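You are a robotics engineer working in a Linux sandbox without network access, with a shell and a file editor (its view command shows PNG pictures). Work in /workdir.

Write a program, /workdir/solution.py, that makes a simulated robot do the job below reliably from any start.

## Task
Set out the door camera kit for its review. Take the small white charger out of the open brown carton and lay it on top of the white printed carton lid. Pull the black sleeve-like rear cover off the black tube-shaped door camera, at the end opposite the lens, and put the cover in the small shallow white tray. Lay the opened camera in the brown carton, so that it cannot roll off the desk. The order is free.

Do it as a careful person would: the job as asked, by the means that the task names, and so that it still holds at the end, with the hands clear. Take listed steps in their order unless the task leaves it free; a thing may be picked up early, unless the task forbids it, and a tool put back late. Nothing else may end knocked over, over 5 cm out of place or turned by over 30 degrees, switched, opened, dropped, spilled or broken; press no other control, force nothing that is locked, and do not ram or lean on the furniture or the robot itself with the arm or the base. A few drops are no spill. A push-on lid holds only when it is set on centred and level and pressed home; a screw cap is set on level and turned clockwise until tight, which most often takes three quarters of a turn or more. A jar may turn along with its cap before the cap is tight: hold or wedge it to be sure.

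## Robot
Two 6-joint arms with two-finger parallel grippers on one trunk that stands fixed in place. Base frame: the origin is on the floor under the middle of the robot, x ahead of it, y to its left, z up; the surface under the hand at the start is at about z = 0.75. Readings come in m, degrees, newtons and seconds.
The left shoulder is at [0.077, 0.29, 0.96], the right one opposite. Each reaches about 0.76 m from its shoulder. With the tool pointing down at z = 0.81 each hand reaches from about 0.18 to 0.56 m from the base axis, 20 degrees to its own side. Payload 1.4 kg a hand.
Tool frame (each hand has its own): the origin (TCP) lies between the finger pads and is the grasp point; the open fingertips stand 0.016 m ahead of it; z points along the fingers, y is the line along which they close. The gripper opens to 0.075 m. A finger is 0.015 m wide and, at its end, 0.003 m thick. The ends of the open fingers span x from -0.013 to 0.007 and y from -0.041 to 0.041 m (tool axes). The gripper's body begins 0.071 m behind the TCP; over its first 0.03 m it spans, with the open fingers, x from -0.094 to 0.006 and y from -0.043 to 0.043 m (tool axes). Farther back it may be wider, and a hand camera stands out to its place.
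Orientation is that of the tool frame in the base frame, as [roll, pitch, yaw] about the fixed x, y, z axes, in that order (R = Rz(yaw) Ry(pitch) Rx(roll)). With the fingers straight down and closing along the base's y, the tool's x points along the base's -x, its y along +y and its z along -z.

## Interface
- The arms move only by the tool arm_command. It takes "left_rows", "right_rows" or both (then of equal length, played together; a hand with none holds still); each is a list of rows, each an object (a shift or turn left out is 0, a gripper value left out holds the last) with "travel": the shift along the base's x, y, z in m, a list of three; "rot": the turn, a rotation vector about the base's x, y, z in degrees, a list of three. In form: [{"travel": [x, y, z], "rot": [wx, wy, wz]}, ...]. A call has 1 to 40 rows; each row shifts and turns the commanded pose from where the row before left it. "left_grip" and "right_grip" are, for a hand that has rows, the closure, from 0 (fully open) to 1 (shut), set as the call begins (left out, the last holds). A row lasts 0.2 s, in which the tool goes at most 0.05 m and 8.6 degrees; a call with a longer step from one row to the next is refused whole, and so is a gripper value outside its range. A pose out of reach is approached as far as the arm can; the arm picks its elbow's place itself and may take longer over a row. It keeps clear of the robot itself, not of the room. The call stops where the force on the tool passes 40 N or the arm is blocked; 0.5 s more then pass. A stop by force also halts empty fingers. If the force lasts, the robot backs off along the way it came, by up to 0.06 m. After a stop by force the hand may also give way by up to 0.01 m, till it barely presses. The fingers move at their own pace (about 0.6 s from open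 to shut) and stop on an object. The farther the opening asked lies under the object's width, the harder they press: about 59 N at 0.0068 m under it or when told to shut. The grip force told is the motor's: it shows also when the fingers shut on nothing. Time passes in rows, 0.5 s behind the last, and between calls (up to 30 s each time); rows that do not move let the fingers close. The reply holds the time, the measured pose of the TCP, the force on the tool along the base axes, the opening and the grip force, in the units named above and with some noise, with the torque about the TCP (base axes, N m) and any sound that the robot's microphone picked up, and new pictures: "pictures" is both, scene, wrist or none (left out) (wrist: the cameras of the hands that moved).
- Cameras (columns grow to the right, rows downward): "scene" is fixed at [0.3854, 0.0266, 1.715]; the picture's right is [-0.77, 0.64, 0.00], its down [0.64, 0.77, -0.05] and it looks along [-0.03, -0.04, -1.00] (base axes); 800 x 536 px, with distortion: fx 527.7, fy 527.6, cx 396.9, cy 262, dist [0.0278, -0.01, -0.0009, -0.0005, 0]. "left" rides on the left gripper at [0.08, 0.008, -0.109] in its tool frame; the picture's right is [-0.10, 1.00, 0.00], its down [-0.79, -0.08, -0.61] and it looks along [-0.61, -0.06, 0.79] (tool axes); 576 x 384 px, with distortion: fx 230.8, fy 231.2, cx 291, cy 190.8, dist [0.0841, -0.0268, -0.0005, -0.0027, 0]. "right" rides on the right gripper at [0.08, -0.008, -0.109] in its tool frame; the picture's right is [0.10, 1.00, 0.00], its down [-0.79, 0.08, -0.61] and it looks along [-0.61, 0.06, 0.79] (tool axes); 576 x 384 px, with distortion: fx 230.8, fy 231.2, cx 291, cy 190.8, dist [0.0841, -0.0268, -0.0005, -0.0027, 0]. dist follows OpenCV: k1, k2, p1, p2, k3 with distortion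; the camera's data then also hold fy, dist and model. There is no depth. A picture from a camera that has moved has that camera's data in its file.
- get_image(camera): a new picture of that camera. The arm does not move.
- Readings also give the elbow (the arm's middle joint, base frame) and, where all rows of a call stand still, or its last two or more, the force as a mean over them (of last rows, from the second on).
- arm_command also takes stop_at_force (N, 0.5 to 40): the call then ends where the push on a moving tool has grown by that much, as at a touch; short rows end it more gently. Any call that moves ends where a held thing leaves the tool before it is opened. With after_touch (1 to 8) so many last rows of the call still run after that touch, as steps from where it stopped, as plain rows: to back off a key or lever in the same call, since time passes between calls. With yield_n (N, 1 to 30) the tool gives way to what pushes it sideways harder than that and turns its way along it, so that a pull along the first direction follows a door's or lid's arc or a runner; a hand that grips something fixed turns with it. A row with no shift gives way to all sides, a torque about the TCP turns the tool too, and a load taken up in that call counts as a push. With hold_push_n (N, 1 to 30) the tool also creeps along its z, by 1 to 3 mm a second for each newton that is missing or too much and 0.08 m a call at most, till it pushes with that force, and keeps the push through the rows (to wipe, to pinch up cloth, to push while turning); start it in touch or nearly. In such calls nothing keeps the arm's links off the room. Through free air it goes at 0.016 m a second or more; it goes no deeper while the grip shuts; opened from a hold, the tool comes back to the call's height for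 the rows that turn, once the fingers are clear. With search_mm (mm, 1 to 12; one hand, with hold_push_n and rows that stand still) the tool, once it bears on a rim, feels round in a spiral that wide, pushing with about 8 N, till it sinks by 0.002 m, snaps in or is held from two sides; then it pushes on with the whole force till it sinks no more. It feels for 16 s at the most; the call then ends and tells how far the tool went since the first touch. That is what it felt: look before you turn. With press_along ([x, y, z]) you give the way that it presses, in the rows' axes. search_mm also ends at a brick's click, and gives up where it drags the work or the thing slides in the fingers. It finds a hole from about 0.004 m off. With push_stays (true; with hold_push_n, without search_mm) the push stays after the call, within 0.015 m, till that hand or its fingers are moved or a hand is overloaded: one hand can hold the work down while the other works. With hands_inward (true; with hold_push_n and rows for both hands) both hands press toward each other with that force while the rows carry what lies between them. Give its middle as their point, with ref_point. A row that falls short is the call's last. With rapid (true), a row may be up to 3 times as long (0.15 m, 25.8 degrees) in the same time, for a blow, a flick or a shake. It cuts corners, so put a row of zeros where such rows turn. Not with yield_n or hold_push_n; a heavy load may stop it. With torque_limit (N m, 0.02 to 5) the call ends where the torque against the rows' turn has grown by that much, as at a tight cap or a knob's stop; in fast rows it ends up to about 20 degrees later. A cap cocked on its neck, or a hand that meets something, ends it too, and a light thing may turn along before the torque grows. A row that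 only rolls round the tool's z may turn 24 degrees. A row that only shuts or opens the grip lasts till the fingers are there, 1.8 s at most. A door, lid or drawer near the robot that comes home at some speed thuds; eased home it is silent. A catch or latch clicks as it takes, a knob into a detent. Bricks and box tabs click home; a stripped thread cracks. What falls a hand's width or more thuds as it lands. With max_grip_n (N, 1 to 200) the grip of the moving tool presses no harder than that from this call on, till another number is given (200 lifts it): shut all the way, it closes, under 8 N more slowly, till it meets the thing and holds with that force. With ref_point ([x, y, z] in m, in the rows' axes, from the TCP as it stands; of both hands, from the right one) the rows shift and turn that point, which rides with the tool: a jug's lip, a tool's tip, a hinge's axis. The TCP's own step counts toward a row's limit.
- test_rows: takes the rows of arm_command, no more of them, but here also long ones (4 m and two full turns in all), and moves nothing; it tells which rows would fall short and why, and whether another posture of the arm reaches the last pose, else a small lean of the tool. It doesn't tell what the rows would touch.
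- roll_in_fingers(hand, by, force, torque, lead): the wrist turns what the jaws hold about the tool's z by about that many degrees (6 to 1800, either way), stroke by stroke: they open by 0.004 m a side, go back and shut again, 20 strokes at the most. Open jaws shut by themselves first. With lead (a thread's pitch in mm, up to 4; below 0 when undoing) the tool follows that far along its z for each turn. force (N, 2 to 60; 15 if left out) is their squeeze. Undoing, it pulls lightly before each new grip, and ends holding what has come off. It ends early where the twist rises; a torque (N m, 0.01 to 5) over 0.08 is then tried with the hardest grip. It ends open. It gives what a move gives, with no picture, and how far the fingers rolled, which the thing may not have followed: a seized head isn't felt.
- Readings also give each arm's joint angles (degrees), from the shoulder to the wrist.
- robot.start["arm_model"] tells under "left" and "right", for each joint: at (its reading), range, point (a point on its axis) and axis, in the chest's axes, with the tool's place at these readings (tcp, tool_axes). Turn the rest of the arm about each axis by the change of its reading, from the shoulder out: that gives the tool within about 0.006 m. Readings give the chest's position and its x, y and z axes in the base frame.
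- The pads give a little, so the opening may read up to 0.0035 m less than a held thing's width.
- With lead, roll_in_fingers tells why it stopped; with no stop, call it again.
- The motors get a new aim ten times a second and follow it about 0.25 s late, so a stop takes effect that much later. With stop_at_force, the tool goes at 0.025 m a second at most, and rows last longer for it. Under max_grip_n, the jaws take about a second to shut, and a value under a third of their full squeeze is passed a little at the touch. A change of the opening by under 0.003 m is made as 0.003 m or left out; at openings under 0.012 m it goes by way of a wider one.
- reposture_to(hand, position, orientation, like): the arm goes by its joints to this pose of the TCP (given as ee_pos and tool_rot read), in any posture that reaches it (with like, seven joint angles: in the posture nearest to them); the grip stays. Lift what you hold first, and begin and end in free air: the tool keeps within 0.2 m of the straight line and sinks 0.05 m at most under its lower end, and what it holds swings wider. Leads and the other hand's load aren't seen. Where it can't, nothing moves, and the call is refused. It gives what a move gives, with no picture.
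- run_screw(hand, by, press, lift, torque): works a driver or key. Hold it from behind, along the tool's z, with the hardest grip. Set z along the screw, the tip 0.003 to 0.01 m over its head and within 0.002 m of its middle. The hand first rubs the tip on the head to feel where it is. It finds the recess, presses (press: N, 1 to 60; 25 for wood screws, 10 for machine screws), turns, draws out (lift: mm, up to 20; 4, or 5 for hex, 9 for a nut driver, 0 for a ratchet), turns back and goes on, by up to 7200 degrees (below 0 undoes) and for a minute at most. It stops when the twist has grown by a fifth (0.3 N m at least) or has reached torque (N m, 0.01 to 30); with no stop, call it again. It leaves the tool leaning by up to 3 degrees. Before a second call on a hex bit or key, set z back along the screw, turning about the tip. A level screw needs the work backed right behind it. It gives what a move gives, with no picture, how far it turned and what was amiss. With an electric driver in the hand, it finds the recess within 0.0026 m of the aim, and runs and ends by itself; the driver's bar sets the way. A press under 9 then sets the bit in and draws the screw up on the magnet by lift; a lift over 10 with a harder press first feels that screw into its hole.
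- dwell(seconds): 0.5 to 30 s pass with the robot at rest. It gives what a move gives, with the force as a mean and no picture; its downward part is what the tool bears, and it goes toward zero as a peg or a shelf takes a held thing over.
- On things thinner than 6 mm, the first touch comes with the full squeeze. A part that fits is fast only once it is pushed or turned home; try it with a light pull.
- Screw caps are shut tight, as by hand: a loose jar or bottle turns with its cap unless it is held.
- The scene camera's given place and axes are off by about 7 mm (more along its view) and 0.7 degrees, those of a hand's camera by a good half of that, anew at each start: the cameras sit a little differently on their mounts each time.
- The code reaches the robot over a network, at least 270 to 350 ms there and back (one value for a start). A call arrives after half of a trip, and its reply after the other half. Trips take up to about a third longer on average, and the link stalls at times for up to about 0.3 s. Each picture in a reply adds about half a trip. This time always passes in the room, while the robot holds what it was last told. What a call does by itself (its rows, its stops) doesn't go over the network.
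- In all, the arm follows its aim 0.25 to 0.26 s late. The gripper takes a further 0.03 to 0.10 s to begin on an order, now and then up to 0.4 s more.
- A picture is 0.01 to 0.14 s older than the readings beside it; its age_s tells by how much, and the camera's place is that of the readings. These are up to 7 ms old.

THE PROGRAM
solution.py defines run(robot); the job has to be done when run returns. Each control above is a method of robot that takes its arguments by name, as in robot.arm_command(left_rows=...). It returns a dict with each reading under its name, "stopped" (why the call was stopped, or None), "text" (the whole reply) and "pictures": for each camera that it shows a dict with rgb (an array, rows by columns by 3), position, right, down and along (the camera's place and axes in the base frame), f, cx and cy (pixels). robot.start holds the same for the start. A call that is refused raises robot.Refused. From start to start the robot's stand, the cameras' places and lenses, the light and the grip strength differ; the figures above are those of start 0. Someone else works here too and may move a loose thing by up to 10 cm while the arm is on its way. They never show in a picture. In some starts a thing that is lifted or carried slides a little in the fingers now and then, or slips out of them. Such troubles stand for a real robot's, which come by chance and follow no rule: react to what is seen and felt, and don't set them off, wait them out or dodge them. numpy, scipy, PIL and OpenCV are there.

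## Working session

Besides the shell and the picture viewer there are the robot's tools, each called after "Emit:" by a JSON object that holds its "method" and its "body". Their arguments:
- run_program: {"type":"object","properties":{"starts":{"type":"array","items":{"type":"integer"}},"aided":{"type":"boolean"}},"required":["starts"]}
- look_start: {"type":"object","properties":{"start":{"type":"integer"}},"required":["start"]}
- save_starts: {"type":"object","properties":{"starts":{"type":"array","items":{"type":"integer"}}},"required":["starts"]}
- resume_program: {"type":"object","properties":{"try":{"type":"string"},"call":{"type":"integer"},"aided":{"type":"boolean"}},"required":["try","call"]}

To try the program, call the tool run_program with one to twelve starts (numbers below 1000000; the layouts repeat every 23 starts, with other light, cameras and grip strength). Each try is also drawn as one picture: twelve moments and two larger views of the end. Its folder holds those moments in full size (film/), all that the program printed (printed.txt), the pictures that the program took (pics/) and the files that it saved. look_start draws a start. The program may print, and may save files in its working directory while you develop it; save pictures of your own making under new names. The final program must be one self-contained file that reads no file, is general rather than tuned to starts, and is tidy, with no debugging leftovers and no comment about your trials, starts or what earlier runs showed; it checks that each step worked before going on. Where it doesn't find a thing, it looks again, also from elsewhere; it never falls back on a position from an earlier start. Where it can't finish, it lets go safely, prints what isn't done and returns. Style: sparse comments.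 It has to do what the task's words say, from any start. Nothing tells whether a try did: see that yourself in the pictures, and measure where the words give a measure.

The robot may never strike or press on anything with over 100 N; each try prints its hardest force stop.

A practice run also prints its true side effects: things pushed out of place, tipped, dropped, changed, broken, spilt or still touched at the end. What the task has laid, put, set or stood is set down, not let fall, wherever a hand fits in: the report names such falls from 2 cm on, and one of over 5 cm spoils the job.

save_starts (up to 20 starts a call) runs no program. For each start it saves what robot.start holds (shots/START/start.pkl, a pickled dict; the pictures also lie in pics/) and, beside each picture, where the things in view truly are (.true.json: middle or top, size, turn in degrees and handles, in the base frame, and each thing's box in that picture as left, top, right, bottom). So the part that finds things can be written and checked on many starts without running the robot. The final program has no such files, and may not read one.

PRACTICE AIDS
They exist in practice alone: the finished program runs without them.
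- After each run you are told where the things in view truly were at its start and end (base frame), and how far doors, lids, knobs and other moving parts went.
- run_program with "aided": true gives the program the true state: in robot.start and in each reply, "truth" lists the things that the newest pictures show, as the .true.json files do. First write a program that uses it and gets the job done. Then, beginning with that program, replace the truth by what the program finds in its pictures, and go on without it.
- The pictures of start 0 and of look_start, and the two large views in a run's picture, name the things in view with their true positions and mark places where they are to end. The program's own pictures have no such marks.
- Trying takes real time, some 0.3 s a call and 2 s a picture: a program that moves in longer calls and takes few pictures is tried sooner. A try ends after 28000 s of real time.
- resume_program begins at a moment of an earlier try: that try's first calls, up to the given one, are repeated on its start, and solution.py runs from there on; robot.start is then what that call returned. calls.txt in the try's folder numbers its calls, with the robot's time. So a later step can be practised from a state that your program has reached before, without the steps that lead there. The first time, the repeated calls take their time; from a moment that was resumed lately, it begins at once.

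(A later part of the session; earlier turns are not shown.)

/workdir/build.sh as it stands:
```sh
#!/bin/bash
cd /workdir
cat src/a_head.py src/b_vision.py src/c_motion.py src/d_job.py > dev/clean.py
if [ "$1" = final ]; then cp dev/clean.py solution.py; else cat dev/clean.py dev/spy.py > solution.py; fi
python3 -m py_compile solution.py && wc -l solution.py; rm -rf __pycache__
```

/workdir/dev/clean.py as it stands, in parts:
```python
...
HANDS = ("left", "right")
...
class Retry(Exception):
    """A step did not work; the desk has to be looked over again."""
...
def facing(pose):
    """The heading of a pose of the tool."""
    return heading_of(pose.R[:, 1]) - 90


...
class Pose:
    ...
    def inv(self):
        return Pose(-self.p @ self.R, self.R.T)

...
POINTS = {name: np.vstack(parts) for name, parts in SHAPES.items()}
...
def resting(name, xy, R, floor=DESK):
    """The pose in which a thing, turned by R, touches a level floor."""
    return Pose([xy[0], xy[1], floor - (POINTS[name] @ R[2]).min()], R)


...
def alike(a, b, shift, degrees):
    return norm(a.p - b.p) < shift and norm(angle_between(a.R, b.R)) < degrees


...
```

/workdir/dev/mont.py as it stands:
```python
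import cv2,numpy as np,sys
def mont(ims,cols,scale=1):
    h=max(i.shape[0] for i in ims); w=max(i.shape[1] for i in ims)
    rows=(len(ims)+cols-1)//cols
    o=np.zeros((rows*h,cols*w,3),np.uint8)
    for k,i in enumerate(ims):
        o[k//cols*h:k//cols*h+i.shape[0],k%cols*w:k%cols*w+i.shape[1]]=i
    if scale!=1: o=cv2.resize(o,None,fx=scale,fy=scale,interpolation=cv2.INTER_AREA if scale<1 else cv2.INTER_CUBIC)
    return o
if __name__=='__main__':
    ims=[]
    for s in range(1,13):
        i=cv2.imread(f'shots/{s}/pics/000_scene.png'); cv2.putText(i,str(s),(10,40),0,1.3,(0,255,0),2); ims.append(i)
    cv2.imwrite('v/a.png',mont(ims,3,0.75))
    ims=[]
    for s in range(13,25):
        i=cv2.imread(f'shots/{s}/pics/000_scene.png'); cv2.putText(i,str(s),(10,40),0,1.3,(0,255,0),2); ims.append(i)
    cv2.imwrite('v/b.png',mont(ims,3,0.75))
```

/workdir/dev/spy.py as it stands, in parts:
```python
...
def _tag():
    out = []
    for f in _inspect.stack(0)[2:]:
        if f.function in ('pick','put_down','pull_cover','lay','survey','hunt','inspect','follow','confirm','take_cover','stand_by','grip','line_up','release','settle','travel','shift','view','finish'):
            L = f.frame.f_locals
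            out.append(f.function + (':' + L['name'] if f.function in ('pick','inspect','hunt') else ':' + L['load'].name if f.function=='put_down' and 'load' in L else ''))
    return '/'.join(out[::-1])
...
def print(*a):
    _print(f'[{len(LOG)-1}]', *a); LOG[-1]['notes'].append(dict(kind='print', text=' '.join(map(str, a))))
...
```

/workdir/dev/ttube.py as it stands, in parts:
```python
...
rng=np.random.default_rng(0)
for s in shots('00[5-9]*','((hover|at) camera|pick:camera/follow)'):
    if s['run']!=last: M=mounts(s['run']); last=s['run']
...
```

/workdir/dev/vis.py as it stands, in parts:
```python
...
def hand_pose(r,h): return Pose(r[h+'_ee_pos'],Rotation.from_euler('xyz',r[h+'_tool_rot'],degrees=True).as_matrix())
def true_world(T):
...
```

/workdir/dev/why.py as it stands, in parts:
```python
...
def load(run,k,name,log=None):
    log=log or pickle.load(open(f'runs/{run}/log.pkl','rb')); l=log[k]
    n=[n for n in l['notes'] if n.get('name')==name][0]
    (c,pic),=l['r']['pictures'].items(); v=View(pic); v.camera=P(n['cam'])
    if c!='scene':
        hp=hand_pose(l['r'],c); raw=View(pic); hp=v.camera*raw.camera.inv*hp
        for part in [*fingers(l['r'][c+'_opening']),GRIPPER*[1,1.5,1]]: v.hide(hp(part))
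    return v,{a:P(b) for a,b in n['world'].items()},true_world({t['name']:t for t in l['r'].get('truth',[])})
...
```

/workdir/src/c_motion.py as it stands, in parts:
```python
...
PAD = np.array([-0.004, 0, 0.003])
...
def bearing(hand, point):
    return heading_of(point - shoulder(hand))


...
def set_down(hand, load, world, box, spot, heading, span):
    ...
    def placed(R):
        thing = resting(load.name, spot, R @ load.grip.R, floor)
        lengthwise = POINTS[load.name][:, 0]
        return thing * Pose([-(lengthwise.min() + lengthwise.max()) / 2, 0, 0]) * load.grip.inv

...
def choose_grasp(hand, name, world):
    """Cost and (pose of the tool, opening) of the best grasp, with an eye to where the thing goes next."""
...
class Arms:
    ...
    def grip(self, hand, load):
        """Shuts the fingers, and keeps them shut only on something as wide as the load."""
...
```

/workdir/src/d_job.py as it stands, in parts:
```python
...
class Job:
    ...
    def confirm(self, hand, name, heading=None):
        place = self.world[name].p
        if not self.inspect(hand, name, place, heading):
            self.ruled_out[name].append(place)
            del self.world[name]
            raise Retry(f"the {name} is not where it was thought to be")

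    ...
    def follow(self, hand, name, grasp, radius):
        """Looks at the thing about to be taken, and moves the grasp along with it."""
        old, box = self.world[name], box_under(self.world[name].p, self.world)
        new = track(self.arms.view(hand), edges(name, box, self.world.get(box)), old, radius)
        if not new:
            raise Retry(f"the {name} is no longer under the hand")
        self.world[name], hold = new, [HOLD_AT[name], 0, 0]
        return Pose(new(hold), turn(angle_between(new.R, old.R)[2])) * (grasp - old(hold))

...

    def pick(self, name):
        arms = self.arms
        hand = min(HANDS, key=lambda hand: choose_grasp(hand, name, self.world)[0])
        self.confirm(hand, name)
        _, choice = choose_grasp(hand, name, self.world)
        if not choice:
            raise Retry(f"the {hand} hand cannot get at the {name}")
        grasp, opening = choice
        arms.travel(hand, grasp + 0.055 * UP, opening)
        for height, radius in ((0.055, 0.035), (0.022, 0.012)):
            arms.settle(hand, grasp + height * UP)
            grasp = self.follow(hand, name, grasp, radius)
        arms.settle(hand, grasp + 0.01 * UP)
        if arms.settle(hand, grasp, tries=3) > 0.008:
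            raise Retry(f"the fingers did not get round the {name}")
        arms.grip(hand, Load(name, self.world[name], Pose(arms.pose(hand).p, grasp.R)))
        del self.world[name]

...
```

View /workdir/v/a.png

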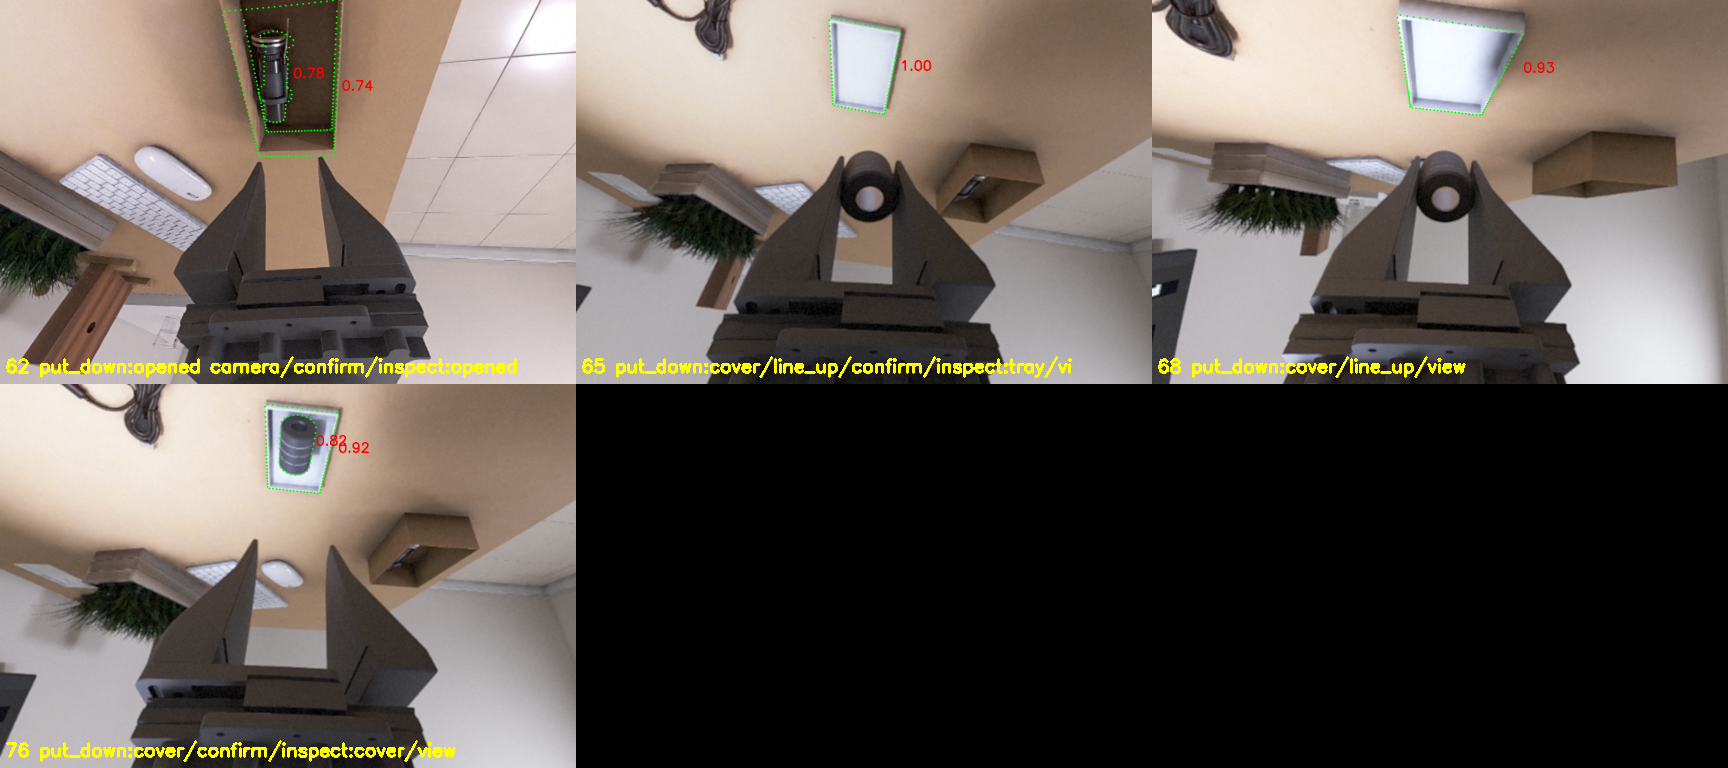

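```bash
cd /workdir; cat > dev/sub.py <<'E'
def sub(f,*pairs):
    s=open(f).read()
    for a,b in pairs:
        assert s.count(a)==1,(f,a,s.count(a))
        s=s.replace(a,b)
    open(f,'w').write(s)
E
python3 - <<'E'
import sys; sys.path.insert(0,'dev')
from sub import sub
sub('src/c_motion.py',
('''        thing = resting(load.name, spot, R @ load.grip.R, floor)
        lengthwise = POINTS[load.name][:, 0]
''','''        # A leaning thing tips back from its lower end when it is let go.
        axis, lengthwise = R @ load.grip.R[:, 0], POINTS[load.name][:, 0]
        thing = resting(load.name, spot - 0.022 * axis[2] * axis, R @ load.grip.R, floor)
'''))
sub('src/d_job.py',
('''        if not new:
            raise Retry(f"the {name} is no longer under the hand")
''','''        if not new or not alike(new, old, 0.05, 12):
            raise Retry(f"the {name} does not lie under the hand as expected")
'''),
('''    def pick(self, name):
        arms = self.arms
        hand = min(HANDS, key=lambda hand: choose_grasp(hand, name, self.world)[0])
        self.confirm(hand, name)
        _, choice = choose_grasp(hand, name, self.world)
        if not choice:
            raise Retry(f"the {hand} hand cannot get at the {name}")
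        grasp, opening = choice
''','''    def plan_grasp(self, name):
        """Looks at a thing from several sides until two looks agree; returns the hand, its pose and its opening."""
        for swing in (0, 40, -40):
            choices = {hand: choose_grasp(hand, name, self.world) for hand in HANDS}
            hand, known = min(HANDS, key=lambda hand: choices[hand][0]), self.world[name]
            _, choice = choices[hand]
            self.confirm(hand, name, facing(choice[0]) if choice and not swing else bearing(hand, known.p) + swing)
            _, choice = choose_grasp(hand, name, self.world)
            if choice and (swing < 0 or alike(known, self.world[name], 0.04, 20)):
                return hand, *choice
        raise Retry(f"the hands cannot get at the {name}")

    def pick(self, name):
        arms = self.arms
        hand, grasp, opening = self.plan_grasp(name)
'''))
sub('dev/spy.py',("'line_up',","'line_up','plan_grasp',"))
E
./build.sh
```

```text
1223 solution.py
```

Emit:
{"method": "run_program", "body": {"starts": [15,17,18,20,21,22], "aided": true}}

```text
start 15: the program ran to its end; ended at 391 s after 138 calls; force stops 0; side effects: none; picture: runs/013_start15/film.png
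truly, at the start (base frame, m): usb charger middle [0.575, 0.217, 0.779], turned -135.0 degrees; carton lid middle [0.325, 0.0, 0.761], turned -135.0 degrees; door camera middle [0.503, 0.088, 0.767], turned 131.0 degrees; camera carton middle [0.586, 0.206, 0.775], turned -135.0 degrees; fisheye lens middle [0.472, 0.059, 0.765], turned -19.0 degrees; focus ring middle [0.48, 0.066, 0.765], turned to 60.0 degrees (shut 0.0, open 120.0); camera antenna middle [0.477, 0.08, 0.757], turned to 0.9 degrees (shut 0.0, open 90.0); rear cover middle [0.521, 0.105, 0.769], turned 131.0 degrees; power bank middle [0.329, -0.408, 0.761], turned -65.0 degrees; power bank button middle [0.312, -0.431, 0.773], slid to -0.0 (shut 0.0, open 0.002)
truly, at the end (base frame, m): usb charger middle [0.319, -0.008, 0.783], turned 150.0 degrees; carton lid middle [0.325, 0.0, 0.761], turned -135.0 degrees; door camera middle [0.592, 0.213, 0.768], turned -42.0 degrees; camera carton middle [0.586, 0.206, 0.775], turned -135.0 degrees; power bank button middle [0.312, -0.431, 0.773], slid to -0.0 (shut 0.0, open 0.002); mains switch middle [0.336, -0.625, 0.795], turned to -11.0 degrees (shut -11.0, open 11.0); power bank middle [0.329, -0.408, 0.761], turned -65.0 degrees; pen middle [0.177, -0.658, 0.755], turned -115.0 degrees; stubby screwdriver middle [0.226, -0.75, 0.766], turned -25.0 degrees; usb stick middle [0.318, -0.813, 0.754], turned -105.0 degrees; back leaf middle [0.604, -0.484, 0.81], turned to 28.0 degrees (shut 0.0, open 28.0); caution sign middle [0.604, -0.454, 0.81], turned 179.0 degrees
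truly, parts that move: focus ring turns from 0 (shut) to 120 (open) degrees: 60 at the start, 59.5 to 60.1 on the way, 59.5 at the end; camera antenna turns from 0 (shut) to 90 (open) degrees: 0.9 at the start, 0.3 to 0.9 on the way, 0.9 at the end; power bank button slides from 0 (shut) to 2 (open) mm: -0 at the start, -0 to -0 on the way, -0 at the end; back leaf turns from 0 (shut) to 28 (open) degrees: 28 at the start, 28 to 28 on the way, 28 at the end; left mouse button turns from 0 (shut) to 2 (open) degrees: -0 at the start, -0 to -0 on the way, -0 at the end; scroll wheel turns from 0 (shut) to 360 (open) degrees: -0 at the start, -0 to -0 on the way, -0 at the end; right mouse button turns from 0 (shut) to 2 (open) degrees: -0 at the start, -0 to -0 on the way, -0 at the end; mains switch turns from -11 (shut) to 11 (open) degrees: -11 at the start, -11 to -11 on the way, -11 at the end
[40] Looking again: the camera slipped out.
[53] Looking again: the camera slipped out.
[66] Looking again: the camera slipped out.
[70] Looking again: the camera is not where it was thought to be.
[87] Looking again: the camera does not lie under the hand as expected.
calls 139 cpu 103

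start 17: the program ran to its end; ended at 185 s after 79 calls; force stops 0; side effects: none; picture: runs/013_start17/film.png
truly, at the start (base frame, m): usb charger middle [0.575, 0.217, 0.779], turned -135.0 degrees; carton lid middle [0.325, 0.0, 0.761], turned -135.0 degrees; door camera middle [0.503, 0.088, 0.767], turned 131.0 degrees; camera carton middle [0.586, 0.206, 0.775], turned -135.0 degrees; camera antenna middle [0.477, 0.08, 0.757], turned to 0.9 degrees (shut 0.0, open 90.0); fisheye lens middle [0.472, 0.059, 0.765], turned -19.0 degrees; focus ring middle [0.479, 0.066, 0.765], turned to 60.0 degrees (shut 0.0, open 120.0); rear cover middle [0.52, 0.105, 0.769], turned 131.0 degrees; parts tray middle [0.622, -0.028, 0.755], turned -135.0 degrees; power bank middle [0.329, -0.408, 0.761], turned -65.0 degrees
truly, at the end (base frame, m): usb charger middle [0.313, -0.006, 0.783], turned 150.0 degrees; carton lid middle [0.325, 0.0, 0.761], turned -135.0 degrees; door camera middle [0.593, 0.21, 0.769], turned 130.0 degrees; camera carton middle [0.583, 0.208, 0.775], turned -135.0 degrees; power bank button middle [0.312, -0.431, 0.773], slid to -0.0 (shut 0.0, open 0.002); mains switch middle [0.337, -0.625, 0.795], turned to -11.0 degrees (shut -11.0, open 11.0); power bank middle [0.329, -0.408, 0.761], turned -65.0 degrees; pen middle [0.177, -0.658, 0.755], turned -115.0 degrees; stubby screwdriver middle [0.226, -0.749, 0.766], turned -25.0 degrees; usb stick middle [0.318, -0.813, 0.754], turned -105.0 degrees; back leaf middle [0.604, -0.484, 0.81], turned to 28.0 degrees (shut 0.0, open 28.0); caution sign middle [0.604, -0.454, 0.81], turned 179.0 degrees
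truly, parts that move: camera antenna turns from 0 (shut) to 90 (open) degrees: 0.9 at the start, 0.8 to 1.2 on the way, 0.9 at the end; focus ring turns from 0 (shut) to 120 (open) degrees: 60 at the start, 60 to 60.2 on the way, 60.2 at the end; power bank button slides from 0 (shut) to 2 (open) mm: -0 at the start, -0 to -0 on the way, -0 at the end; back leaf turns from 0 (shut) to 28 (open) degrees: 28 at the start, 28 to 28 on the way, 28 at the end; left mouse button turns from 0 (shut) to 2 (open) degrees: -0 at the start, -0 to -0 on the way, -0 at the end; scroll wheel turns from 0 (shut) to 360 (open) degrees: -0 at the start, -0 to -0 on the way, -0 at the end; right mouse button turns from 0 (shut) to 2 (open) degrees: -0 at the start, -0 to -0 on the way, -0 at the end; left arrow key slides from 0 (shut) to 2 (open) mm: -0 at the start, -0 to -0 on the way, -0 at the end
calls 80 cpu 18

start 18: the program ran to its end; ended at 185 s after 79 calls; force stops 0; side effects: none; picture: runs/013_start18/film.png
truly, at the start (base frame, m): usb charger middle [0.539, 0.182, 0.779], turned -135.0 degrees; carton lid middle [0.29, -0.035, 0.761], turned -135.0 degrees; door camera middle [0.467, 0.052, 0.767], turned 131.0 degrees; camera carton middle [0.551, 0.171, 0.775], turned -135.0 degrees; fisheye lens middle [0.437, 0.023, 0.765], turned -19.0 degrees; camera antenna middle [0.441, 0.045, 0.757], turned to 0.9 degrees (shut 0.0, open 90.0); rear cover middle [0.485, 0.069, 0.769], turned 131.0 degrees; parts tray middle [0.587, -0.064, 0.755], turned -135.0 degrees; power bank middle [0.294, -0.443, 0.761], turned -65.0 degrees; usb cable middle [0.651, -0.18, 0.755]; twist tie middle [0.659, -0.181, 0.756]; big usb plug middle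 [0.686, -0.167, 0.754], turned -64.0 degrees
truly, at the end (base frame, m): usb charger middle [0.289, -0.031, 0.783], turned 136.0 degrees; carton lid middle [0.288, -0.034, 0.761], turned -135.0 degrees; door camera middle [0.56, 0.179, 0.769], turned 137.0 degrees; camera carton middle [0.549, 0.172, 0.775], turned -135.0 degrees; power bank button middle [0.277, -0.467, 0.773], slid to -0.0 (shut 0.0, open 0.002); power bank middle [0.294, -0.443, 0.761], turned -65.0 degrees; mains switch middle [0.301, -0.66, 0.795], turned to -11.0 degrees (shut -11.0, open 11.0); pen middle [0.141, -0.693, 0.755], turned -115.0 degrees; caution sign middle [0.569, -0.489, 0.81], turned 179.0 degrees; stubby screwdriver middle [0.191, -0.785, 0.766], turned -25.0 degrees; back leaf middle [0.568, -0.519, 0.81], turned to 28.0 degrees (shut 0.0, open 28.0); usb stick middle [0.283, -0.849, 0.754], turned -105.0 degrees
truly, parts that move: camera antenna turns from 0 (shut) to 90 (open) degrees: 0.9 at the start, 0.5 to 0.9 on the way, 0.9 at the end; back leaf turns from 0 (shut) to 28 (open) degrees: 28 at the start, 28 to 28 on the way, 28 at the end; power bank button slides from 0 (shut) to 2 (open) mm: -0 at the start, -0 to -0 on the way, -0 at the end; left mouse button turns from 0 (shut) to 2 (open) degrees: -0 at the start, -0 to -0 on the way, -0 at the end; left arrow key slides from 0 (shut) to 2 (open) mm: -0 at the start, -0 to -0 on the way, -0 at the end; focus ring turns from 0 (shut) to 120 (open) degrees: 60 at the start, 59.2 to 60 on the way, 59.2 at the end; scroll wheel turns from 0 (shut) to 360 (open) degrees: -0 at the start, -0 to -0 on the way, -0 at the end; right mouse button turns from 0 (shut) to 2 (open) degrees: -0 at the start, -0 to -0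 on the way, -0 at the end
calls 80 cpu 19

start 20: the program ran to its end; ended at 188 s after 80 calls; force stops 0; side effects: none; picture: runs/013_start20/film.png
truly, at the start (base frame, m): usb charger middle [0.575, 0.217, 0.779], turned -135.0 degrees; carton lid middle [0.325, 0.0, 0.761], turned -135.0 degrees; door camera middle [0.503, 0.088, 0.767], turned 131.0 degrees; camera carton middle [0.586, 0.206, 0.775], turned -135.0 degrees; fisheye lens middle [0.472, 0.059, 0.765], turned -19.0 degrees; focus ring middle [0.48, 0.066, 0.765], turned to 60.0 degrees (shut 0.0, open 120.0); camera antenna middle [0.477, 0.08, 0.757], turned to 0.9 degrees (shut 0.0, open 90.0); rear cover middle [0.521, 0.105, 0.769], turned 131.0 degrees; power bank middle [0.329, -0.408, 0.761], turned -65.0 degrees; power bank button middle [0.312, -0.431, 0.773], slid to -0.0 (shut 0.0, open 0.002); parts tray middle [0.622, -0.028, 0.755], turned -135.0 degrees
truly, at the end (base frame, m): usb charger middle [0.317, -0.007, 0.783], turned 149.0 degrees; carton lid middle [0.325, -0.001, 0.761], turned -135.0 degrees; door camera middle [0.592, 0.215, 0.769], turned 132.0 degrees; camera carton middle [0.582, 0.209, 0.775], turned -135.0 degrees; power bank button middle [0.312, -0.431, 0.773], slid to -0.0 (shut 0.0, open 0.002); mains switch middle [0.336, -0.625, 0.795], turned to -11.0 degrees (shut -11.0, open 11.0); power bank middle [0.329, -0.408, 0.761], turned -65.0 degrees; pen middle [0.177, -0.658, 0.755], turned -115.0 degrees; stubby screwdriver middle [0.226, -0.75, 0.766], turned -25.0 degrees; usb stick middle [0.318, -0.813, 0.754], turned -105.0 degrees; back leaf middle [0.604, -0.484, 0.81], turned to 28.0 degrees (shut 0.0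, open 28.0); caution sign middle [0.604, -0.454, 0.81], turned 179.0 degrees
truly, parts that move: focus ring turns from 0 (shut) to 120 (open) degrees: 60 at the start, 59.8 to 60 on the way, 59.8 at the end; camera antenna turns from 0 (shut) to 90 (open) degrees: 0.9 at the start, 0.3 to 1 on the way, 0.9 at the end; power bank button slides from 0 (shut) to 2 (open) mm: -0 at the start, -0 to -0 on the way, -0 at the end; back leaf turns from 0 (shut) to 28 (open) degrees: 28 at the start, 28 to 28 on the way, 28 at the end; left mouse button turns from 0 (shut) to 2 (open) degrees: -0 at the start, -0 to -0 on the way, -0 at the end; scroll wheel turns from 0 (shut) to 360 (open) degrees: -0 at the start, -0 to -0 on the way, -0 at the end; right mouse button turns from 0 (shut) to 2 (open) degrees: -0 at the start, -0 to -0 on the way, -0 at the end; down arrow key slides from 0 (shut) to 2 (open) mm: -0 at the start, -0 to -0 on the way, -0 at the end
calls 81 cpu 18

start 21: the program ran to its end; ended at 177 s after 74 calls; force stops 0; side effects: none; picture: runs/013_start21/film.png
truly, at the start (base frame, m): usb charger middle [0.575, 0.217, 0.779], turned -135.0 degrees; carton lid middle [0.325, 0.0, 0.761], turned -135.0 degrees; door camera middle [0.503, 0.088, 0.767], turned 131.0 degrees; camera carton middle [0.586, 0.206, 0.775], turned -135.0 degrees; fisheye lens middle [0.472, 0.059, 0.765], turned -19.0 degrees; camera antenna middle [0.477, 0.08, 0.757], turned to 0.9 degrees (shut 0.0, open 90.0); focus ring middle [0.479, 0.066, 0.765], turned to 60.0 degrees (shut 0.0, open 120.0); rear cover middle [0.52, 0.105, 0.769], turned 131.0 degrees; power bank middle [0.329, -0.408, 0.761], turned -65.0 degrees; parts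 tray middle [0.622, -0.028, 0.755], turned -135.0 degrees; power bank button middle [0.312, -0.431, 0.773], slid to -0.0 (shut 0.0, open 0.002)
truly, at the end (base frame, m): usb charger middle [0.319, -0.011, 0.783], turned 150.0 degrees; carton lid middle [0.325, -0.001, 0.761], turned -135.0 degrees; door camera middle [0.601, 0.211, 0.769], turned 135.0 degrees; camera carton middle [0.583, 0.209, 0.775], turned -134.0 degrees; power bank button middle [0.312, -0.431, 0.773], slid to -0.0 (shut 0.0, open 0.002); mains switch middle [0.337, -0.625, 0.795], turned to -11.0 degrees (shut -11.0, open 11.0); power bank middle [0.329, -0.408, 0.761], turned -65.0 degrees; pen middle [0.177, -0.658, 0.755], turned -115.0 degrees; stubby screwdriver middle [0.226, -0.749, 0.766], turned -25.0 degrees; usb stick middle [0.318, -0.813, 0.754], turned -105.0 degrees; back leaf middle [0.604, -0.484, 0.81], turned to 28.0 degrees (shut 0.0, open 28.0); caution sign middle [0.604, -0.454, 0.81], turned 179.0 degrees
truly, parts that move: camera antenna turns from 0 (shut) to 90 (open) degrees: 0.9 at the start, 0.7 to 1 on the way, 0.9 at the end; focus ring turns from 0 (shut) to 120 (open) degrees: 60 at the start, 59.9 to 60 on the way, 59.9 at the end; power bank button slides from 0 (shut) to 2 (open) mm: -0 at the start, -0 to -0 on the way, -0 at the end; back leaf turns from 0 (shut) to 28 (open) degrees: 28 at the start, 28 to 28 on the way, 28 at the end; left mouse button turns from 0 (shut) to 2 (open) degrees: -0 at the start, -0 to -0 on the way, -0 at the end; scroll wheel turns from 0 (shut) to 360 (open) degrees: -0 at the start, -0 to -0 on the way, -0 at the end; right mouse button turns from 0 (shut) to 2 (open) degrees: -0 at the start, -0 to -0 on the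 way, -0 at the end; mains switch turns from -11 (shut) to 11 (open) degrees: -11 at the start, -11 to -11 on the way, -11 at the end
calls 75 cpu 19

start 22: the program ran to its end; ended at 187 s after 81 calls; force stops 0; side effects: none; picture: runs/013_start22/film.png
truly, at the start (base frame, m): usb charger middle [0.575, 0.217, 0.779], turned -135.0 degrees; carton lid middle [0.325, 0.0, 0.761], turned -135.0 degrees; door camera middle [0.503, 0.088, 0.767], turned 131.0 degrees; camera carton middle [0.586, 0.206, 0.775], turned -135.0 degrees; fisheye lens middle [0.472, 0.059, 0.765], turned -19.0 degrees; focus ring middle [0.479, 0.066, 0.765], turned to 60.0 degrees (shut 0.0, open 120.0); camera antenna middle [0.477, 0.08, 0.757], turned to 0.9 degrees (shut 0.0, open 90.0); rear cover middle [0.52, 0.105, 0.769], turned 131.0 degrees; power bank middle [0.329, -0.408, 0.761], turned -65.0 degrees; power bank button middle [0.312, -0.431, 0.773], slid to -0.0 (shut 0.0, open 0.002); parts tray middle [0.622, -0.028, 0.755], turned -135.0 degrees
truly, at the end (base frame, m): usb charger middle [0.324, -0.006, 0.783], turned 151.0 degrees; carton lid middle [0.326, 0.0, 0.761], turned -135.0 degrees; door camera middle [0.596, 0.21, 0.769], turned 136.0 degrees; camera carton middle [0.587, 0.204, 0.775], turned -134.0 degrees; power bank button middle [0.312, -0.431, 0.773], slid to -0.0 (shut 0.0, open 0.002); mains switch middle [0.337, -0.625, 0.795], turned to -11.0 degrees (shut -11.0, open 11.0); power bank middle [0.329, -0.408, 0.761], turned -65.0 degrees; pen middle [0.177, -0.658, 0.755], turned -115.0 degrees; stubby screwdriver middle [0.226, -0.749, 0.766], turned -25.0 degrees; usb stick middle [0.318, -0.813,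 0.754], turned -105.0 degrees; back leaf middle [0.604, -0.484, 0.81], turned to 28.0 degrees (shut 0.0, open 28.0); caution sign middle [0.604, -0.454, 0.81], turned 179.0 degrees
truly, parts that move: focus ring turns from 0 (shut) to 120 (open) degrees: 60 at the start, 59.9 to 60.1 on the way, 59.9 at the end; camera antenna turns from 0 (shut) to 90 (open) degrees: 0.9 at the start, 0.7 to 0.9 on the way, 0.9 at the end; power bank button slides from 0 (shut) to 2 (open) mm: -0 at the start, -0 to -0 on the way, -0 at the end; mains switch turns from -11 (shut) to 11 (open) degrees: -11 at the start, -11 to -11 on the way, -11 at the end; back leaf turns from 0 (shut) to 28 (open) degrees: 28 at the start, 28 to 28 on the way, 28 at the end; left mouse button turns from 0 (shut) to 2 (open) degrees: -0 at the start, -0 to -0 on the way, -0 at the end; scroll wheel turns from 0 (shut) to 360 (open) degrees: -0 at the start, -0 to -0 on the way, -0 at the end; right mouse button turns from 0 (shut) to 2 (open) degrees: -0 at the start, -0 to -0 on the way, -0 at the end
calls 82 cpu 19
```

```bash
cd /workdir; python3 dev/lv.py 013_start15 28 104 -v | grep -v "stand_by\|inspect:camera/travel" | sed 's/pick:camera/pc/; s/plan_grasp.confirm.inspect:camera/insp/; s/the commanded.*//; s/|carton.*|camera/|camera/' | cut -c1-200
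```

```text
29 pc/insp/view  |camera 0.84 d[ 2 -4 -8] h1  
30 pc/travel  l[0.49  0.067 0.824] lag[ 1 -1  6] o53.6 F[-4  4  2]  
31 pc/settle  l[0.488 0.069 0.814] lag[1 0 2] o53.6 F[-5  3  0]  
32 pc/follow/view  |track 0.65 d[ 4 0 -7] h2  
33 pc/settle  l[0.491 0.07  0.788] lag[ 1 -2  5] o53.6 F[-3  3  2]  
34 pc/follow/view  |track 0.66 d[ 5 4 -6] h3  
35 pc/settle  l[0.492 0.075 0.774] lag[ 1 -2  5] o53.6 F[-7  5  2]  
36 pc/settle  l[0.491 0.076 0.768] lag[ 0 -1  9] o53.2 F[ 3 -3  2]  
37 pc/settle  l[0.491 0.076 0.767] lag[-2  0 12] o53.2 F[-4  2  6]  
38 pc/settle  l[0.491 0.076 0.767] lag[-3  1 14] o53.2 F[ 1 -2  7]  
39 pc/grip  l[0.497 0.072 0.767] lag[ 3 -3 14] o24.1 F[-4  3  5]  
40 pull_cover/take_cover/travel  l[0.491 0.076 0.829] lag[ 28 113 -23] o0.0 F[ 0  0 -1] !!Looking again: the camera slipped out. stopped in row 7 (left hand): the held thing left the tool; 
42 survey/view  |camera 0.80 [0.501 0.077 0.756]  
44 pc/insp/view  |camera 0.82 d[ 2 -4 -8] h1  
45 pc/travel  l[0.48  0.066 0.825] lag[ 1 -1  7] o53.2 F[ 4 -4  2]  
46 pc/settle  l[0.479 0.066 0.818] lag[ 2 -2  7] o53.2 F[-3  3  1]  
47 pc/follow/view  |track 0.69 d[ 2 0 -6] h2  
48 pc/settle  l[0.477 0.07  0.786] lag[ 0 -3  7] o53.2 F[-3  1  2]  
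49 pc/follow/view  |track 0.70 d[ 2 2 -4] h3  
50 pc/settle  l[0.479 0.074 0.776] lag[-1 -1  6] o53.2 F[-2  1  2]  
51 pc/settle  l[0.479 0.073 0.767] lag[-1  0  7] o52.8 F[ 3 -4  3]  
52 pc/grip  l[0.48  0.072 0.767] lag[-1 -1  6] o22.0 F[0 0 2]  
53 pull_cover/take_cover/travel  l[0.478 0.074 0.846] lag[ 14 111  -4] o0.0 F[-1  0 -1] !!Looking again: the camera slipped out. stopped in row 7 (left hand): the held thing left the tool; 
55 survey/view  |camera 0.81 [0.491 0.06  0.755]  
57 pc/insp/view  |camera 0.83 d[ 2 -4 -8] h1  
58 pc/travel  l[0.469 0.049 0.825] lag[0 0 7] o53.2 F[0 0 1]  
59 pc/settle  l[0.469 0.05  0.817] lag[0 0 7] o53.2 F[0 0 1]  
60 pc/follow/view  |track 0.68 d[ 2 1 -7] h1  
61 pc/settle  l[0.469 0.052 0.786] lag[-1 -2  6] o53.2 F[-5  4  2]  
62 pc/follow/view  |track 0.71 d[ 1 1 -4] h2  
63 pc/settle  l[0.468 0.054 0.778] lag[-1 -3  7] o53.2 F[-1  1  0]  
64 pc/settle  l[0.469 0.054 0.768] lag[ 0 -3  8] o53.2 F[-1 -1  1]  
65 pc/grip  l[0.469 0.054 0.767] lag[ 0 -3  7] o26.6 F[ 0 -2  1]  
66 pull_cover/take_cover/travel  l[0.467 0.056 0.853] lag[ 3 94  2] o0.0 F[-4  5  0] !!Looking again: the camera slipped out. stopped in row 10 (left hand): the held thing left the tool; 
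68 survey/view  |camera 0.59 [ 0.698 -0.156  0.755]  
70 pc/insp/view  |camera 0.46 d[ 256 -204 -39] h-177 |camera 0.45 d[ 240 -186 -21] h2 !!Looking again: the camera is not where it was thought to be.  
72 survey/view  |camera 0.41 [0.432 0.021 0.779]  
74 survey/hunt:camera/inspect:camera/view  |lid 0.42 d[ 5 -18 -10] h-15 |lid 0.35 d[-3 -8 7] h2 |camera 0.63 d[-10 -3 -10] h-27  
76 survey/hunt:camera/inspect:camera/view  |lid 0.99 d[ 0 -9 2] h2 |camera 0.65 d[ 22 -17 -44] h148 |camera 0.64 d[ 23 -17  0] h147  
78 pc/insp/view  |camera 0.60 d[-9 0 -9] h-33 |camera 0.59 d[ -8 -1 -10] h-37  
80 pc/insp/view  |lid 0.67 d[-2 -8 10] h2 |lid 0.68 d[ 1 -9 0] h2 |camera 0.71 d[ 27 -2 -40] h179  
82 pc/insp/view  |camera 0.56 d[ -1 -26 -36] h96 |camera 0.56 d[ 0 -27 -6] h93  
83 pc/travel  l[ 0.446 -0.002  0.842] lag[-1 -3 -2] o52.8 F[ 3 -3  0]  
84 pc/settle  l[0.447 0.001 0.842] lag[ 0 -3 -5] o52.8 F[ 2 -2 -1]  
85 pc/follow/view  |track 0.55 d[ -5 -38 -4] h85  
86 pc/settle  l[ 0.44  -0.007  0.819] lag[0 1 1] o52.8 F[-8  6  0]  
87 pc/follow/view  |track 0.47 d[-11 -38 -2] h78 !!Looking again: the camera does not lie under the hand as expected.  
89 survey/view  |camera 0.82 d[ 8 -13 -11] h1  
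91 pc/insp/view  |camera 0.84 d[ -3 -10 -6] h4  
92 pc/travel  l[0.406 0.131 0.821] lag[ 1 -1  1] o52.8 F[ 0 -1  2]  
93 pc/follow/view  |track 0.72 d[ 1 -7 -3] h1  
94 pc/settle  l[0.406 0.136 0.786] lag[-3  0 -2] o52.8 F[-4  0  1]  
95 pc/follow/view  |track 0.74 d[ 1 -7 -2] h1  
96 pc/settle  l[0.415 0.133 0.781] lag[ 1 -2  1] o52.8 F[ 2 -1  2]  
97 pc/settle  l[0.411 0.135 0.769] lag[ 2 -3  2] o53.2 F[-1 -1  4]  
98 pc/grip  l[0.41  0.135 0.768] lag[ 1 -3  2] o24.5 F[1 0 4]  
99 pull_cover/take_cover/travel  l[ 0.464 -0.034  0.849] lag[ 0  4 -2] o22.0 F[-3  2  1]  
100 pull_cover/take_cover/settle  l[ 0.461 -0.037  0.848] lag[-3  4 -4] o22.0 F[1 0 0]  
101 pull_cover/take_cover/travel  r[ 0.439 -0.143  0.87 ] lag[2 0 4] o64.0 F[ 2 -1  2]  
102 pull_cover/take_cover/settle  r[ 0.436 -0.142  0.864] lag[2 1 3] o64.0 F[-2  0  1]  
103 pull_cover/take_cover/view  |track 0.87 d[-2 7 -1] h-12  
```

View /workdir/v/a.png

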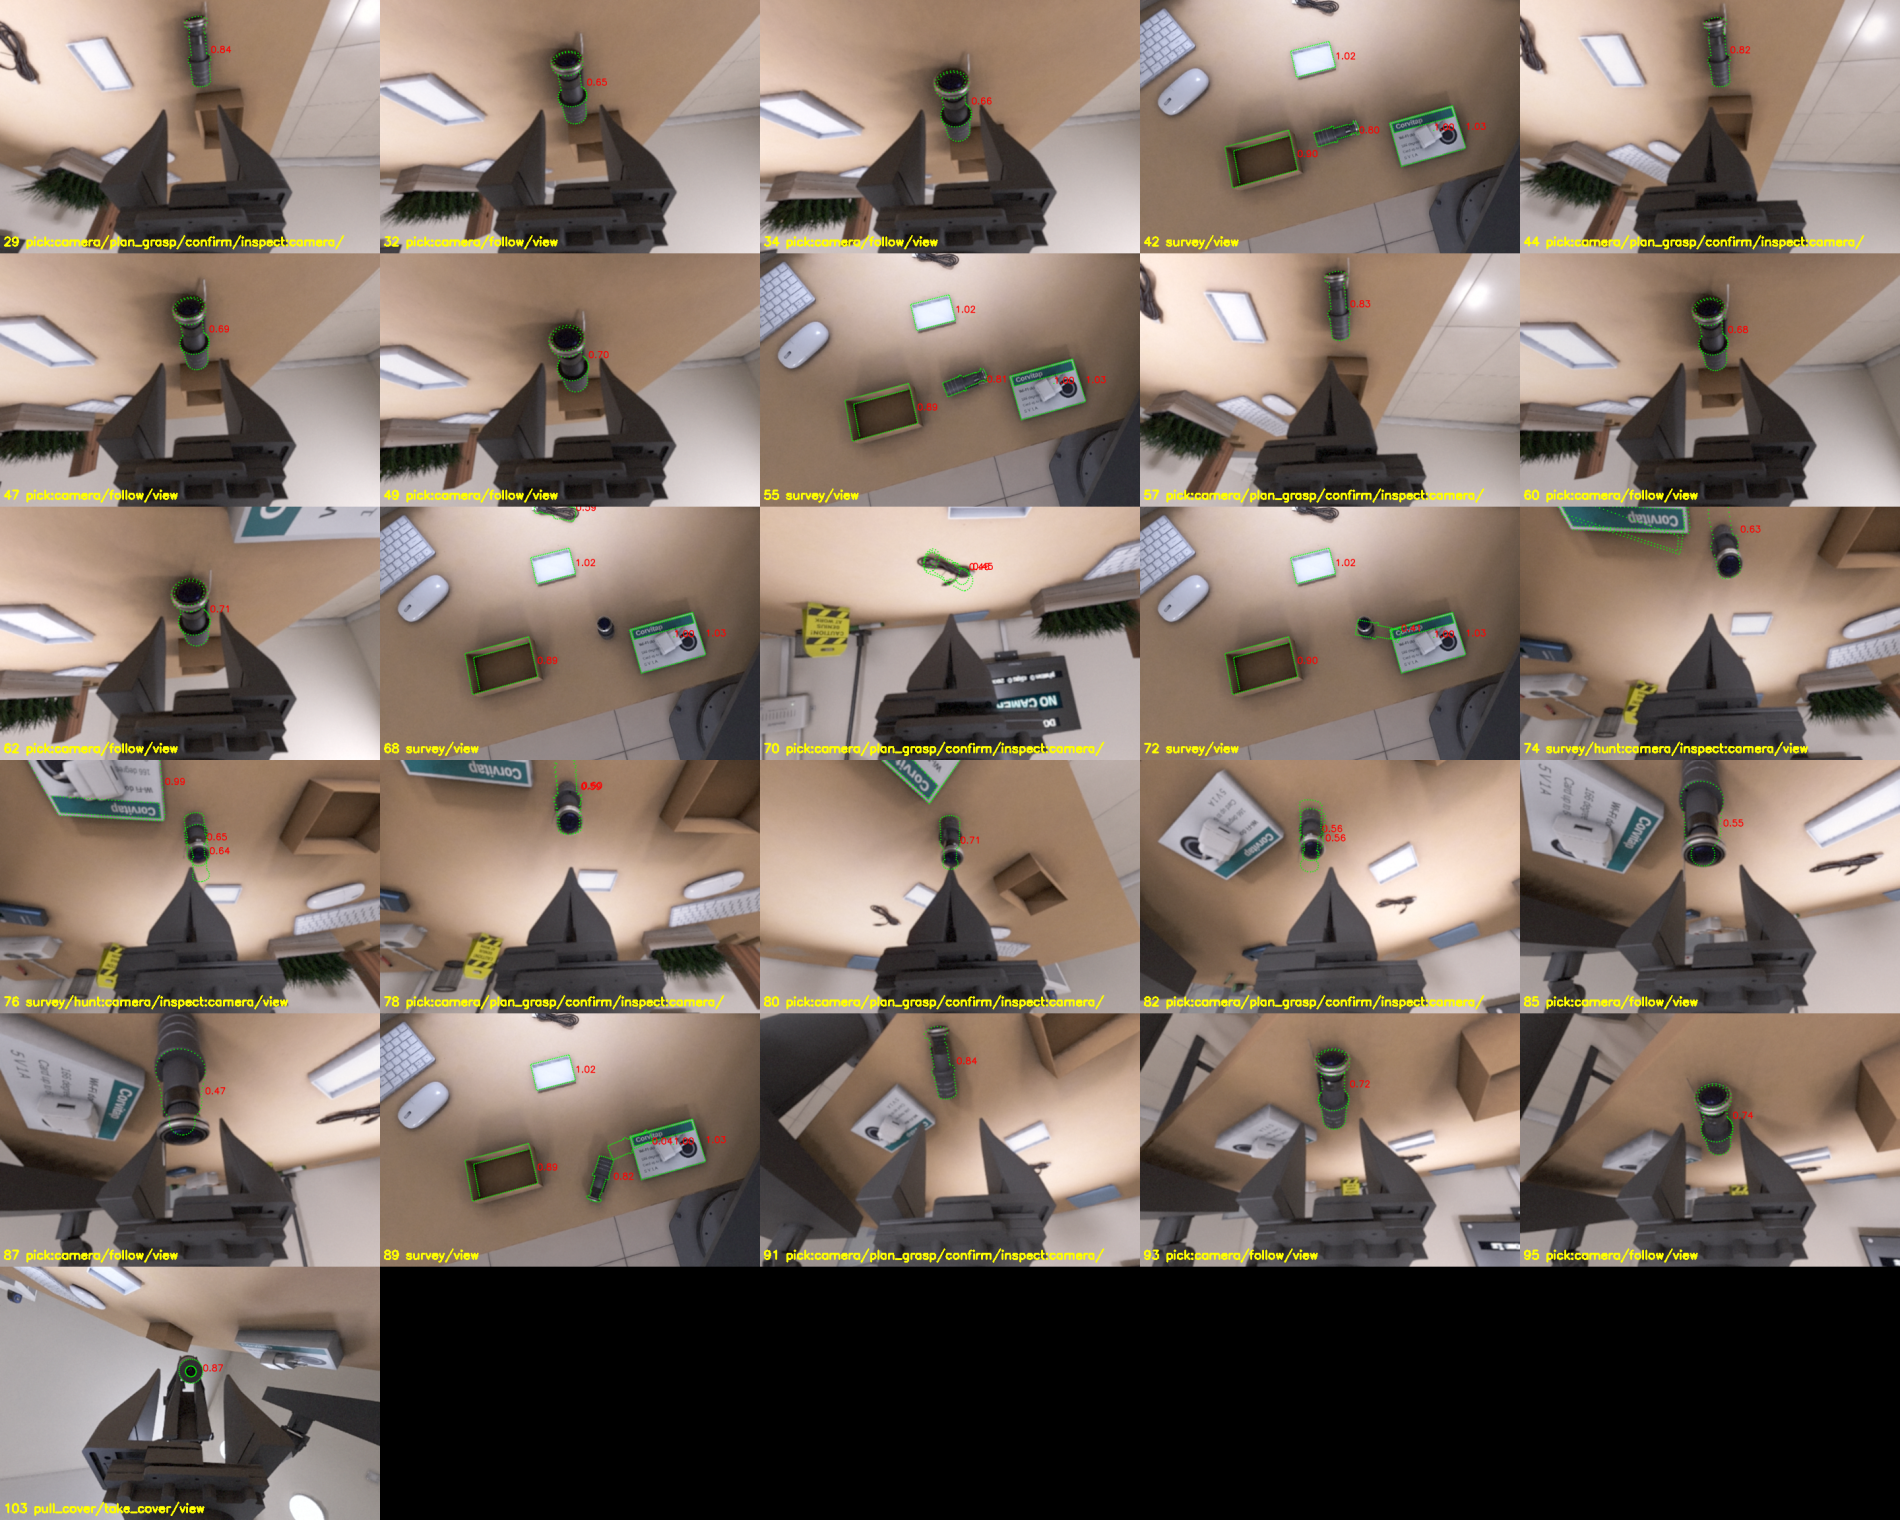

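```bash
cd /workdir; cat > dev/gr.py <<'E'
"""camera grips: where, how wide, how hard, and whether it was lost"""
from vis import *
import glob,pickle,sys
np.set_printoptions(precision=0,suppress=True,linewidth=200)
for run in sorted(sum((glob.glob('runs/'+g) for g in sys.argv[1:]),[])):
    if not os.path.exists(run+'/log.pkl'): continue
    log=pickle.load(open(run+'/log.pkl','rb'))
    for k,l in enumerate(log):
        if l['tag']=='pick:camera/grip' and l['kw'].get('left_grip')==1:
            r=l['r']; H=hand_pose(r,'left'); n=log[k+1]['r']
            j=max(i for i in range(k) if log[i]['notes'] and log[i]['notes'][-1]['kind']=='track'); est=Pose(*log[j]['notes'][-1]['pose'])
            s=f"{run[5:]:16} {k} o{r['left_opening']*1000:.1f}->{n['left_opening']*1000:.1f} F{r['left_gripper_force']:.0f}->{n['left_gripper_force']:.0f} pad(est){est.inv(H(PAD))*1000} z{H.p[2]*1000:.0f} tilt{math.degrees(math.acos(-H.R[2,2])):.0f}"
            T={t['name']:t for t in r.get('truth',[])}; w=true_world(T)
            if 'camera' in w: s+=f" pad(true){w['camera'].inv(H(PAD))*1000}"
            T2={t['name']:t for t in n.get('truth',[])}; w2=true_world(T2)
            if 'camera' in w2 and not n['stopped']:
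                H2=hand_pose(n,'left'); g=H2.inv*w2['camera']; s+=f" after{w2['camera'].inv(H2(PAD))*1000} lean{math.degrees(math.atan2(g.R[2,0],-g.R[0,0])):.0f}"
            print(s,(n['stopped'] or '')[:18])
E
python3 dev/gr.py '00[89]*' '01[23]*'
```

```text
008_start1       36 o23.9->23.1 F57->57 pad(est)[-17.  -3.   6.] z772 tilt30 pad(true)[-23.  -4.   5.] after[-2.  1.  7.] lean28 
008_start11      36 o23.8->21.8 F52->52 pad(est)[-18.   1.   4.] z769 tilt30 pad(true)[-20.  -0.   2.] after[-10.   0.   8.] lean31 
008_start13      39 o22.3->21.8 F55->55 pad(est)[-17.  -4.   4.] z769 tilt25 pad(true)[-16.  -2.   1.] after[-13.   1.   2.] lean25 
008_start2       37 o23.5->23.5 F59->58 pad(est)[-17.  -1.   6.] z769 tilt30 pad(true)[-14.  -1.   2.] after[-9. -1.  6.] lean30 
008_start3       36 o21.9->21.9 F57->57 pad(est)[-18.  -0.   5.] z771 tilt30 pad(true)[-29.  -3.   3.] after[-7. -3. 15.] lean39 
008_start7       38 o21.8->21.7 F59->59 pad(est)[-17.  -3.   8.] z775 tilt30 pad(true)[-18. -12.   7.] after[-3. -5. 13.] lean29 
008_start8       34 o24.1->24.1 F55->54 pad(est)[-17.   1.   3.] z769 tilt25 pad(true)[-19.   0.   1.] after[-12.   6.   3.] lean26 
008_start9       37 o21.8->21.8 F55->56 pad(est)[-17.  -2.   4.] z768 tilt30 pad(true)[-19.  -3.  -1.] after[-10.  -1.   9.] lean37 
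009_start101     37 o21.9->21.7 F56->56 pad(est)[-18.  -1.   6.] z769 tilt30 pad(true)[-20.  -2.   1.] after[-11.  -2.  12.] lean36 
009_start2345    37 o21.8->0.0 F50->38 pad(est)[-17.  -2.   6.] z771 tilt30 pad(true)[-24.  -5.   3.] stopped in row 27 
009_start2345    70 o22.1->21.8 F49->50 pad(est)[-18.  -0.   5.] z774 tilt30 pad(true)[-9. -7.  7.] after[-9. -2. 10.] lean28 
009_start314159  37 o22.0->21.8 F59->59 pad(est)[-17.  -4.   6.] z769 tilt36 pad(true)[-15.  -2.   3.] after[-11.  -1.   6.] lean36 
009_start40417   35 o23.9->23.8 F53->53 pad(est)[-18.   1.   3.] z769 tilt25 pad(true)[-20.  -1.   1.] after[-13.   4.   2.] lean23 
009_start500009  37 o22.1->22.1 F54->54 pad(est)[-17.  -1.   5.] z770 tilt30 pad(true)[-28.  -6.   3.] after[-10.  -3.  13.] lean35 
009_start650123  36 o22.1->21.9 F58->58 pad(est)[-17.  -6.   4.] z770 tilt30 pad(true)[-19.  -4.   3.] after[-10.   0.   8.] lean34 
009_start77777   37 o23.8->21.9 F52->52 pad(est)[-16.  -0.   4.] z768 tilt30 pad(true)[-11.   1.   0.] after[-16.   1.  -1.] lean31 
009_start999331  36 o23.5->0.0 F55->43 pad(est)[-18.  -1.   5.] z770 tilt30 pad(true)[-21.  -2.   3.] stopped in row 9 (
009_start999331  49 o22.0->22.0 F55->55 pad(est)[-19.  -3.   2.] z769 tilt20 pad(true)[-27.   2.  -0.] after[-13.   3.   2.] lean21 
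012_start14      38 o24.0->23.7 F52->53 pad(est)[-17.  -2.   5.] z768 tilt25 pad(true)[-12.   0.   1.] after[-19.   2.   1.] lean24 
012_start15      56 o21.7->21.7 F57->57 pad(est)[-16.  -6.   3.] z767 tilt25 pad(true)[-17.  -1.  -1.] after[-15.  -1.   2.] lean29 
012_start16      37 o23.8->21.8 F57->57 pad(est)[-17.  -1.   4.] z771 tilt25 pad(true)[-18.  -2.   4.] after[-11.   4.   2.] lean25 
012_start3       38 o24.3->24.1 F58->57 pad(est)[-17.   2.   4.] z770 tilt30 pad(true)[-28.  -2.   4.] after[-7. -2. 15.] lean36 
013_start15      39 o24.1->0.0 F57->44 pad(est)[-16.  -6.   6.] z767 tilt26 pad(true)[-11.   1.  -1.] stopped in row 7 (
013_start15      52 o22.0->0.0 F57->40 pad(est)[-18.  -0.   5.] z767 tilt30 pad(true)[-16.  -1.  -1.] stopped in row 7 (
013_start15      65 o26.6->0.0 F57->44 pad(est)[-17.  -1.   4.] z767 tilt30 pad(true)[-17.   2.   1.] stopped in row 10 
013_start15      98 o24.5->22.0 F57->56 pad(est)[-17.  -0.   5.] z768 tilt30 pad(true)[-11.  -2.   1.] after[-9. -2.  4.] lean31 
013_start17      39 o21.8->21.8 F54->54 pad(est)[-17.  -2.   4.] z766 tilt30 pad(true)[-13.  -0.  -1.] after[-19.   1.  -2.] lean35 
013_start18      37 o22.1->22.1 F51->51 pad(est)[-18.  -2.   4.] z771 tilt30 pad(true)[-19.  -7.   3.] after[-11.   1.   0.] lean25 
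013_start20      39 o23.9->22.0 F52->53 pad(est)[-16.  -1.   5.] z766 tilt25 pad(true)[-12.   4.  -3.] after[-17.   3.  -4.] lean27 
013_start21      34 o21.9->21.9 F57->57 pad(est)[-18.  -1.   6.] z773 tilt30 pad(true)[-24.  -6.   5.] after[-6. -4. 12.] lean33 
013_start22      38 o21.9->21.9 F50->50 pad(est)[-17.  -2.   5.] z770 tilt30 pad(true)[-22.  -6.   2.] after[-9. -2.  9.] lean33 
```

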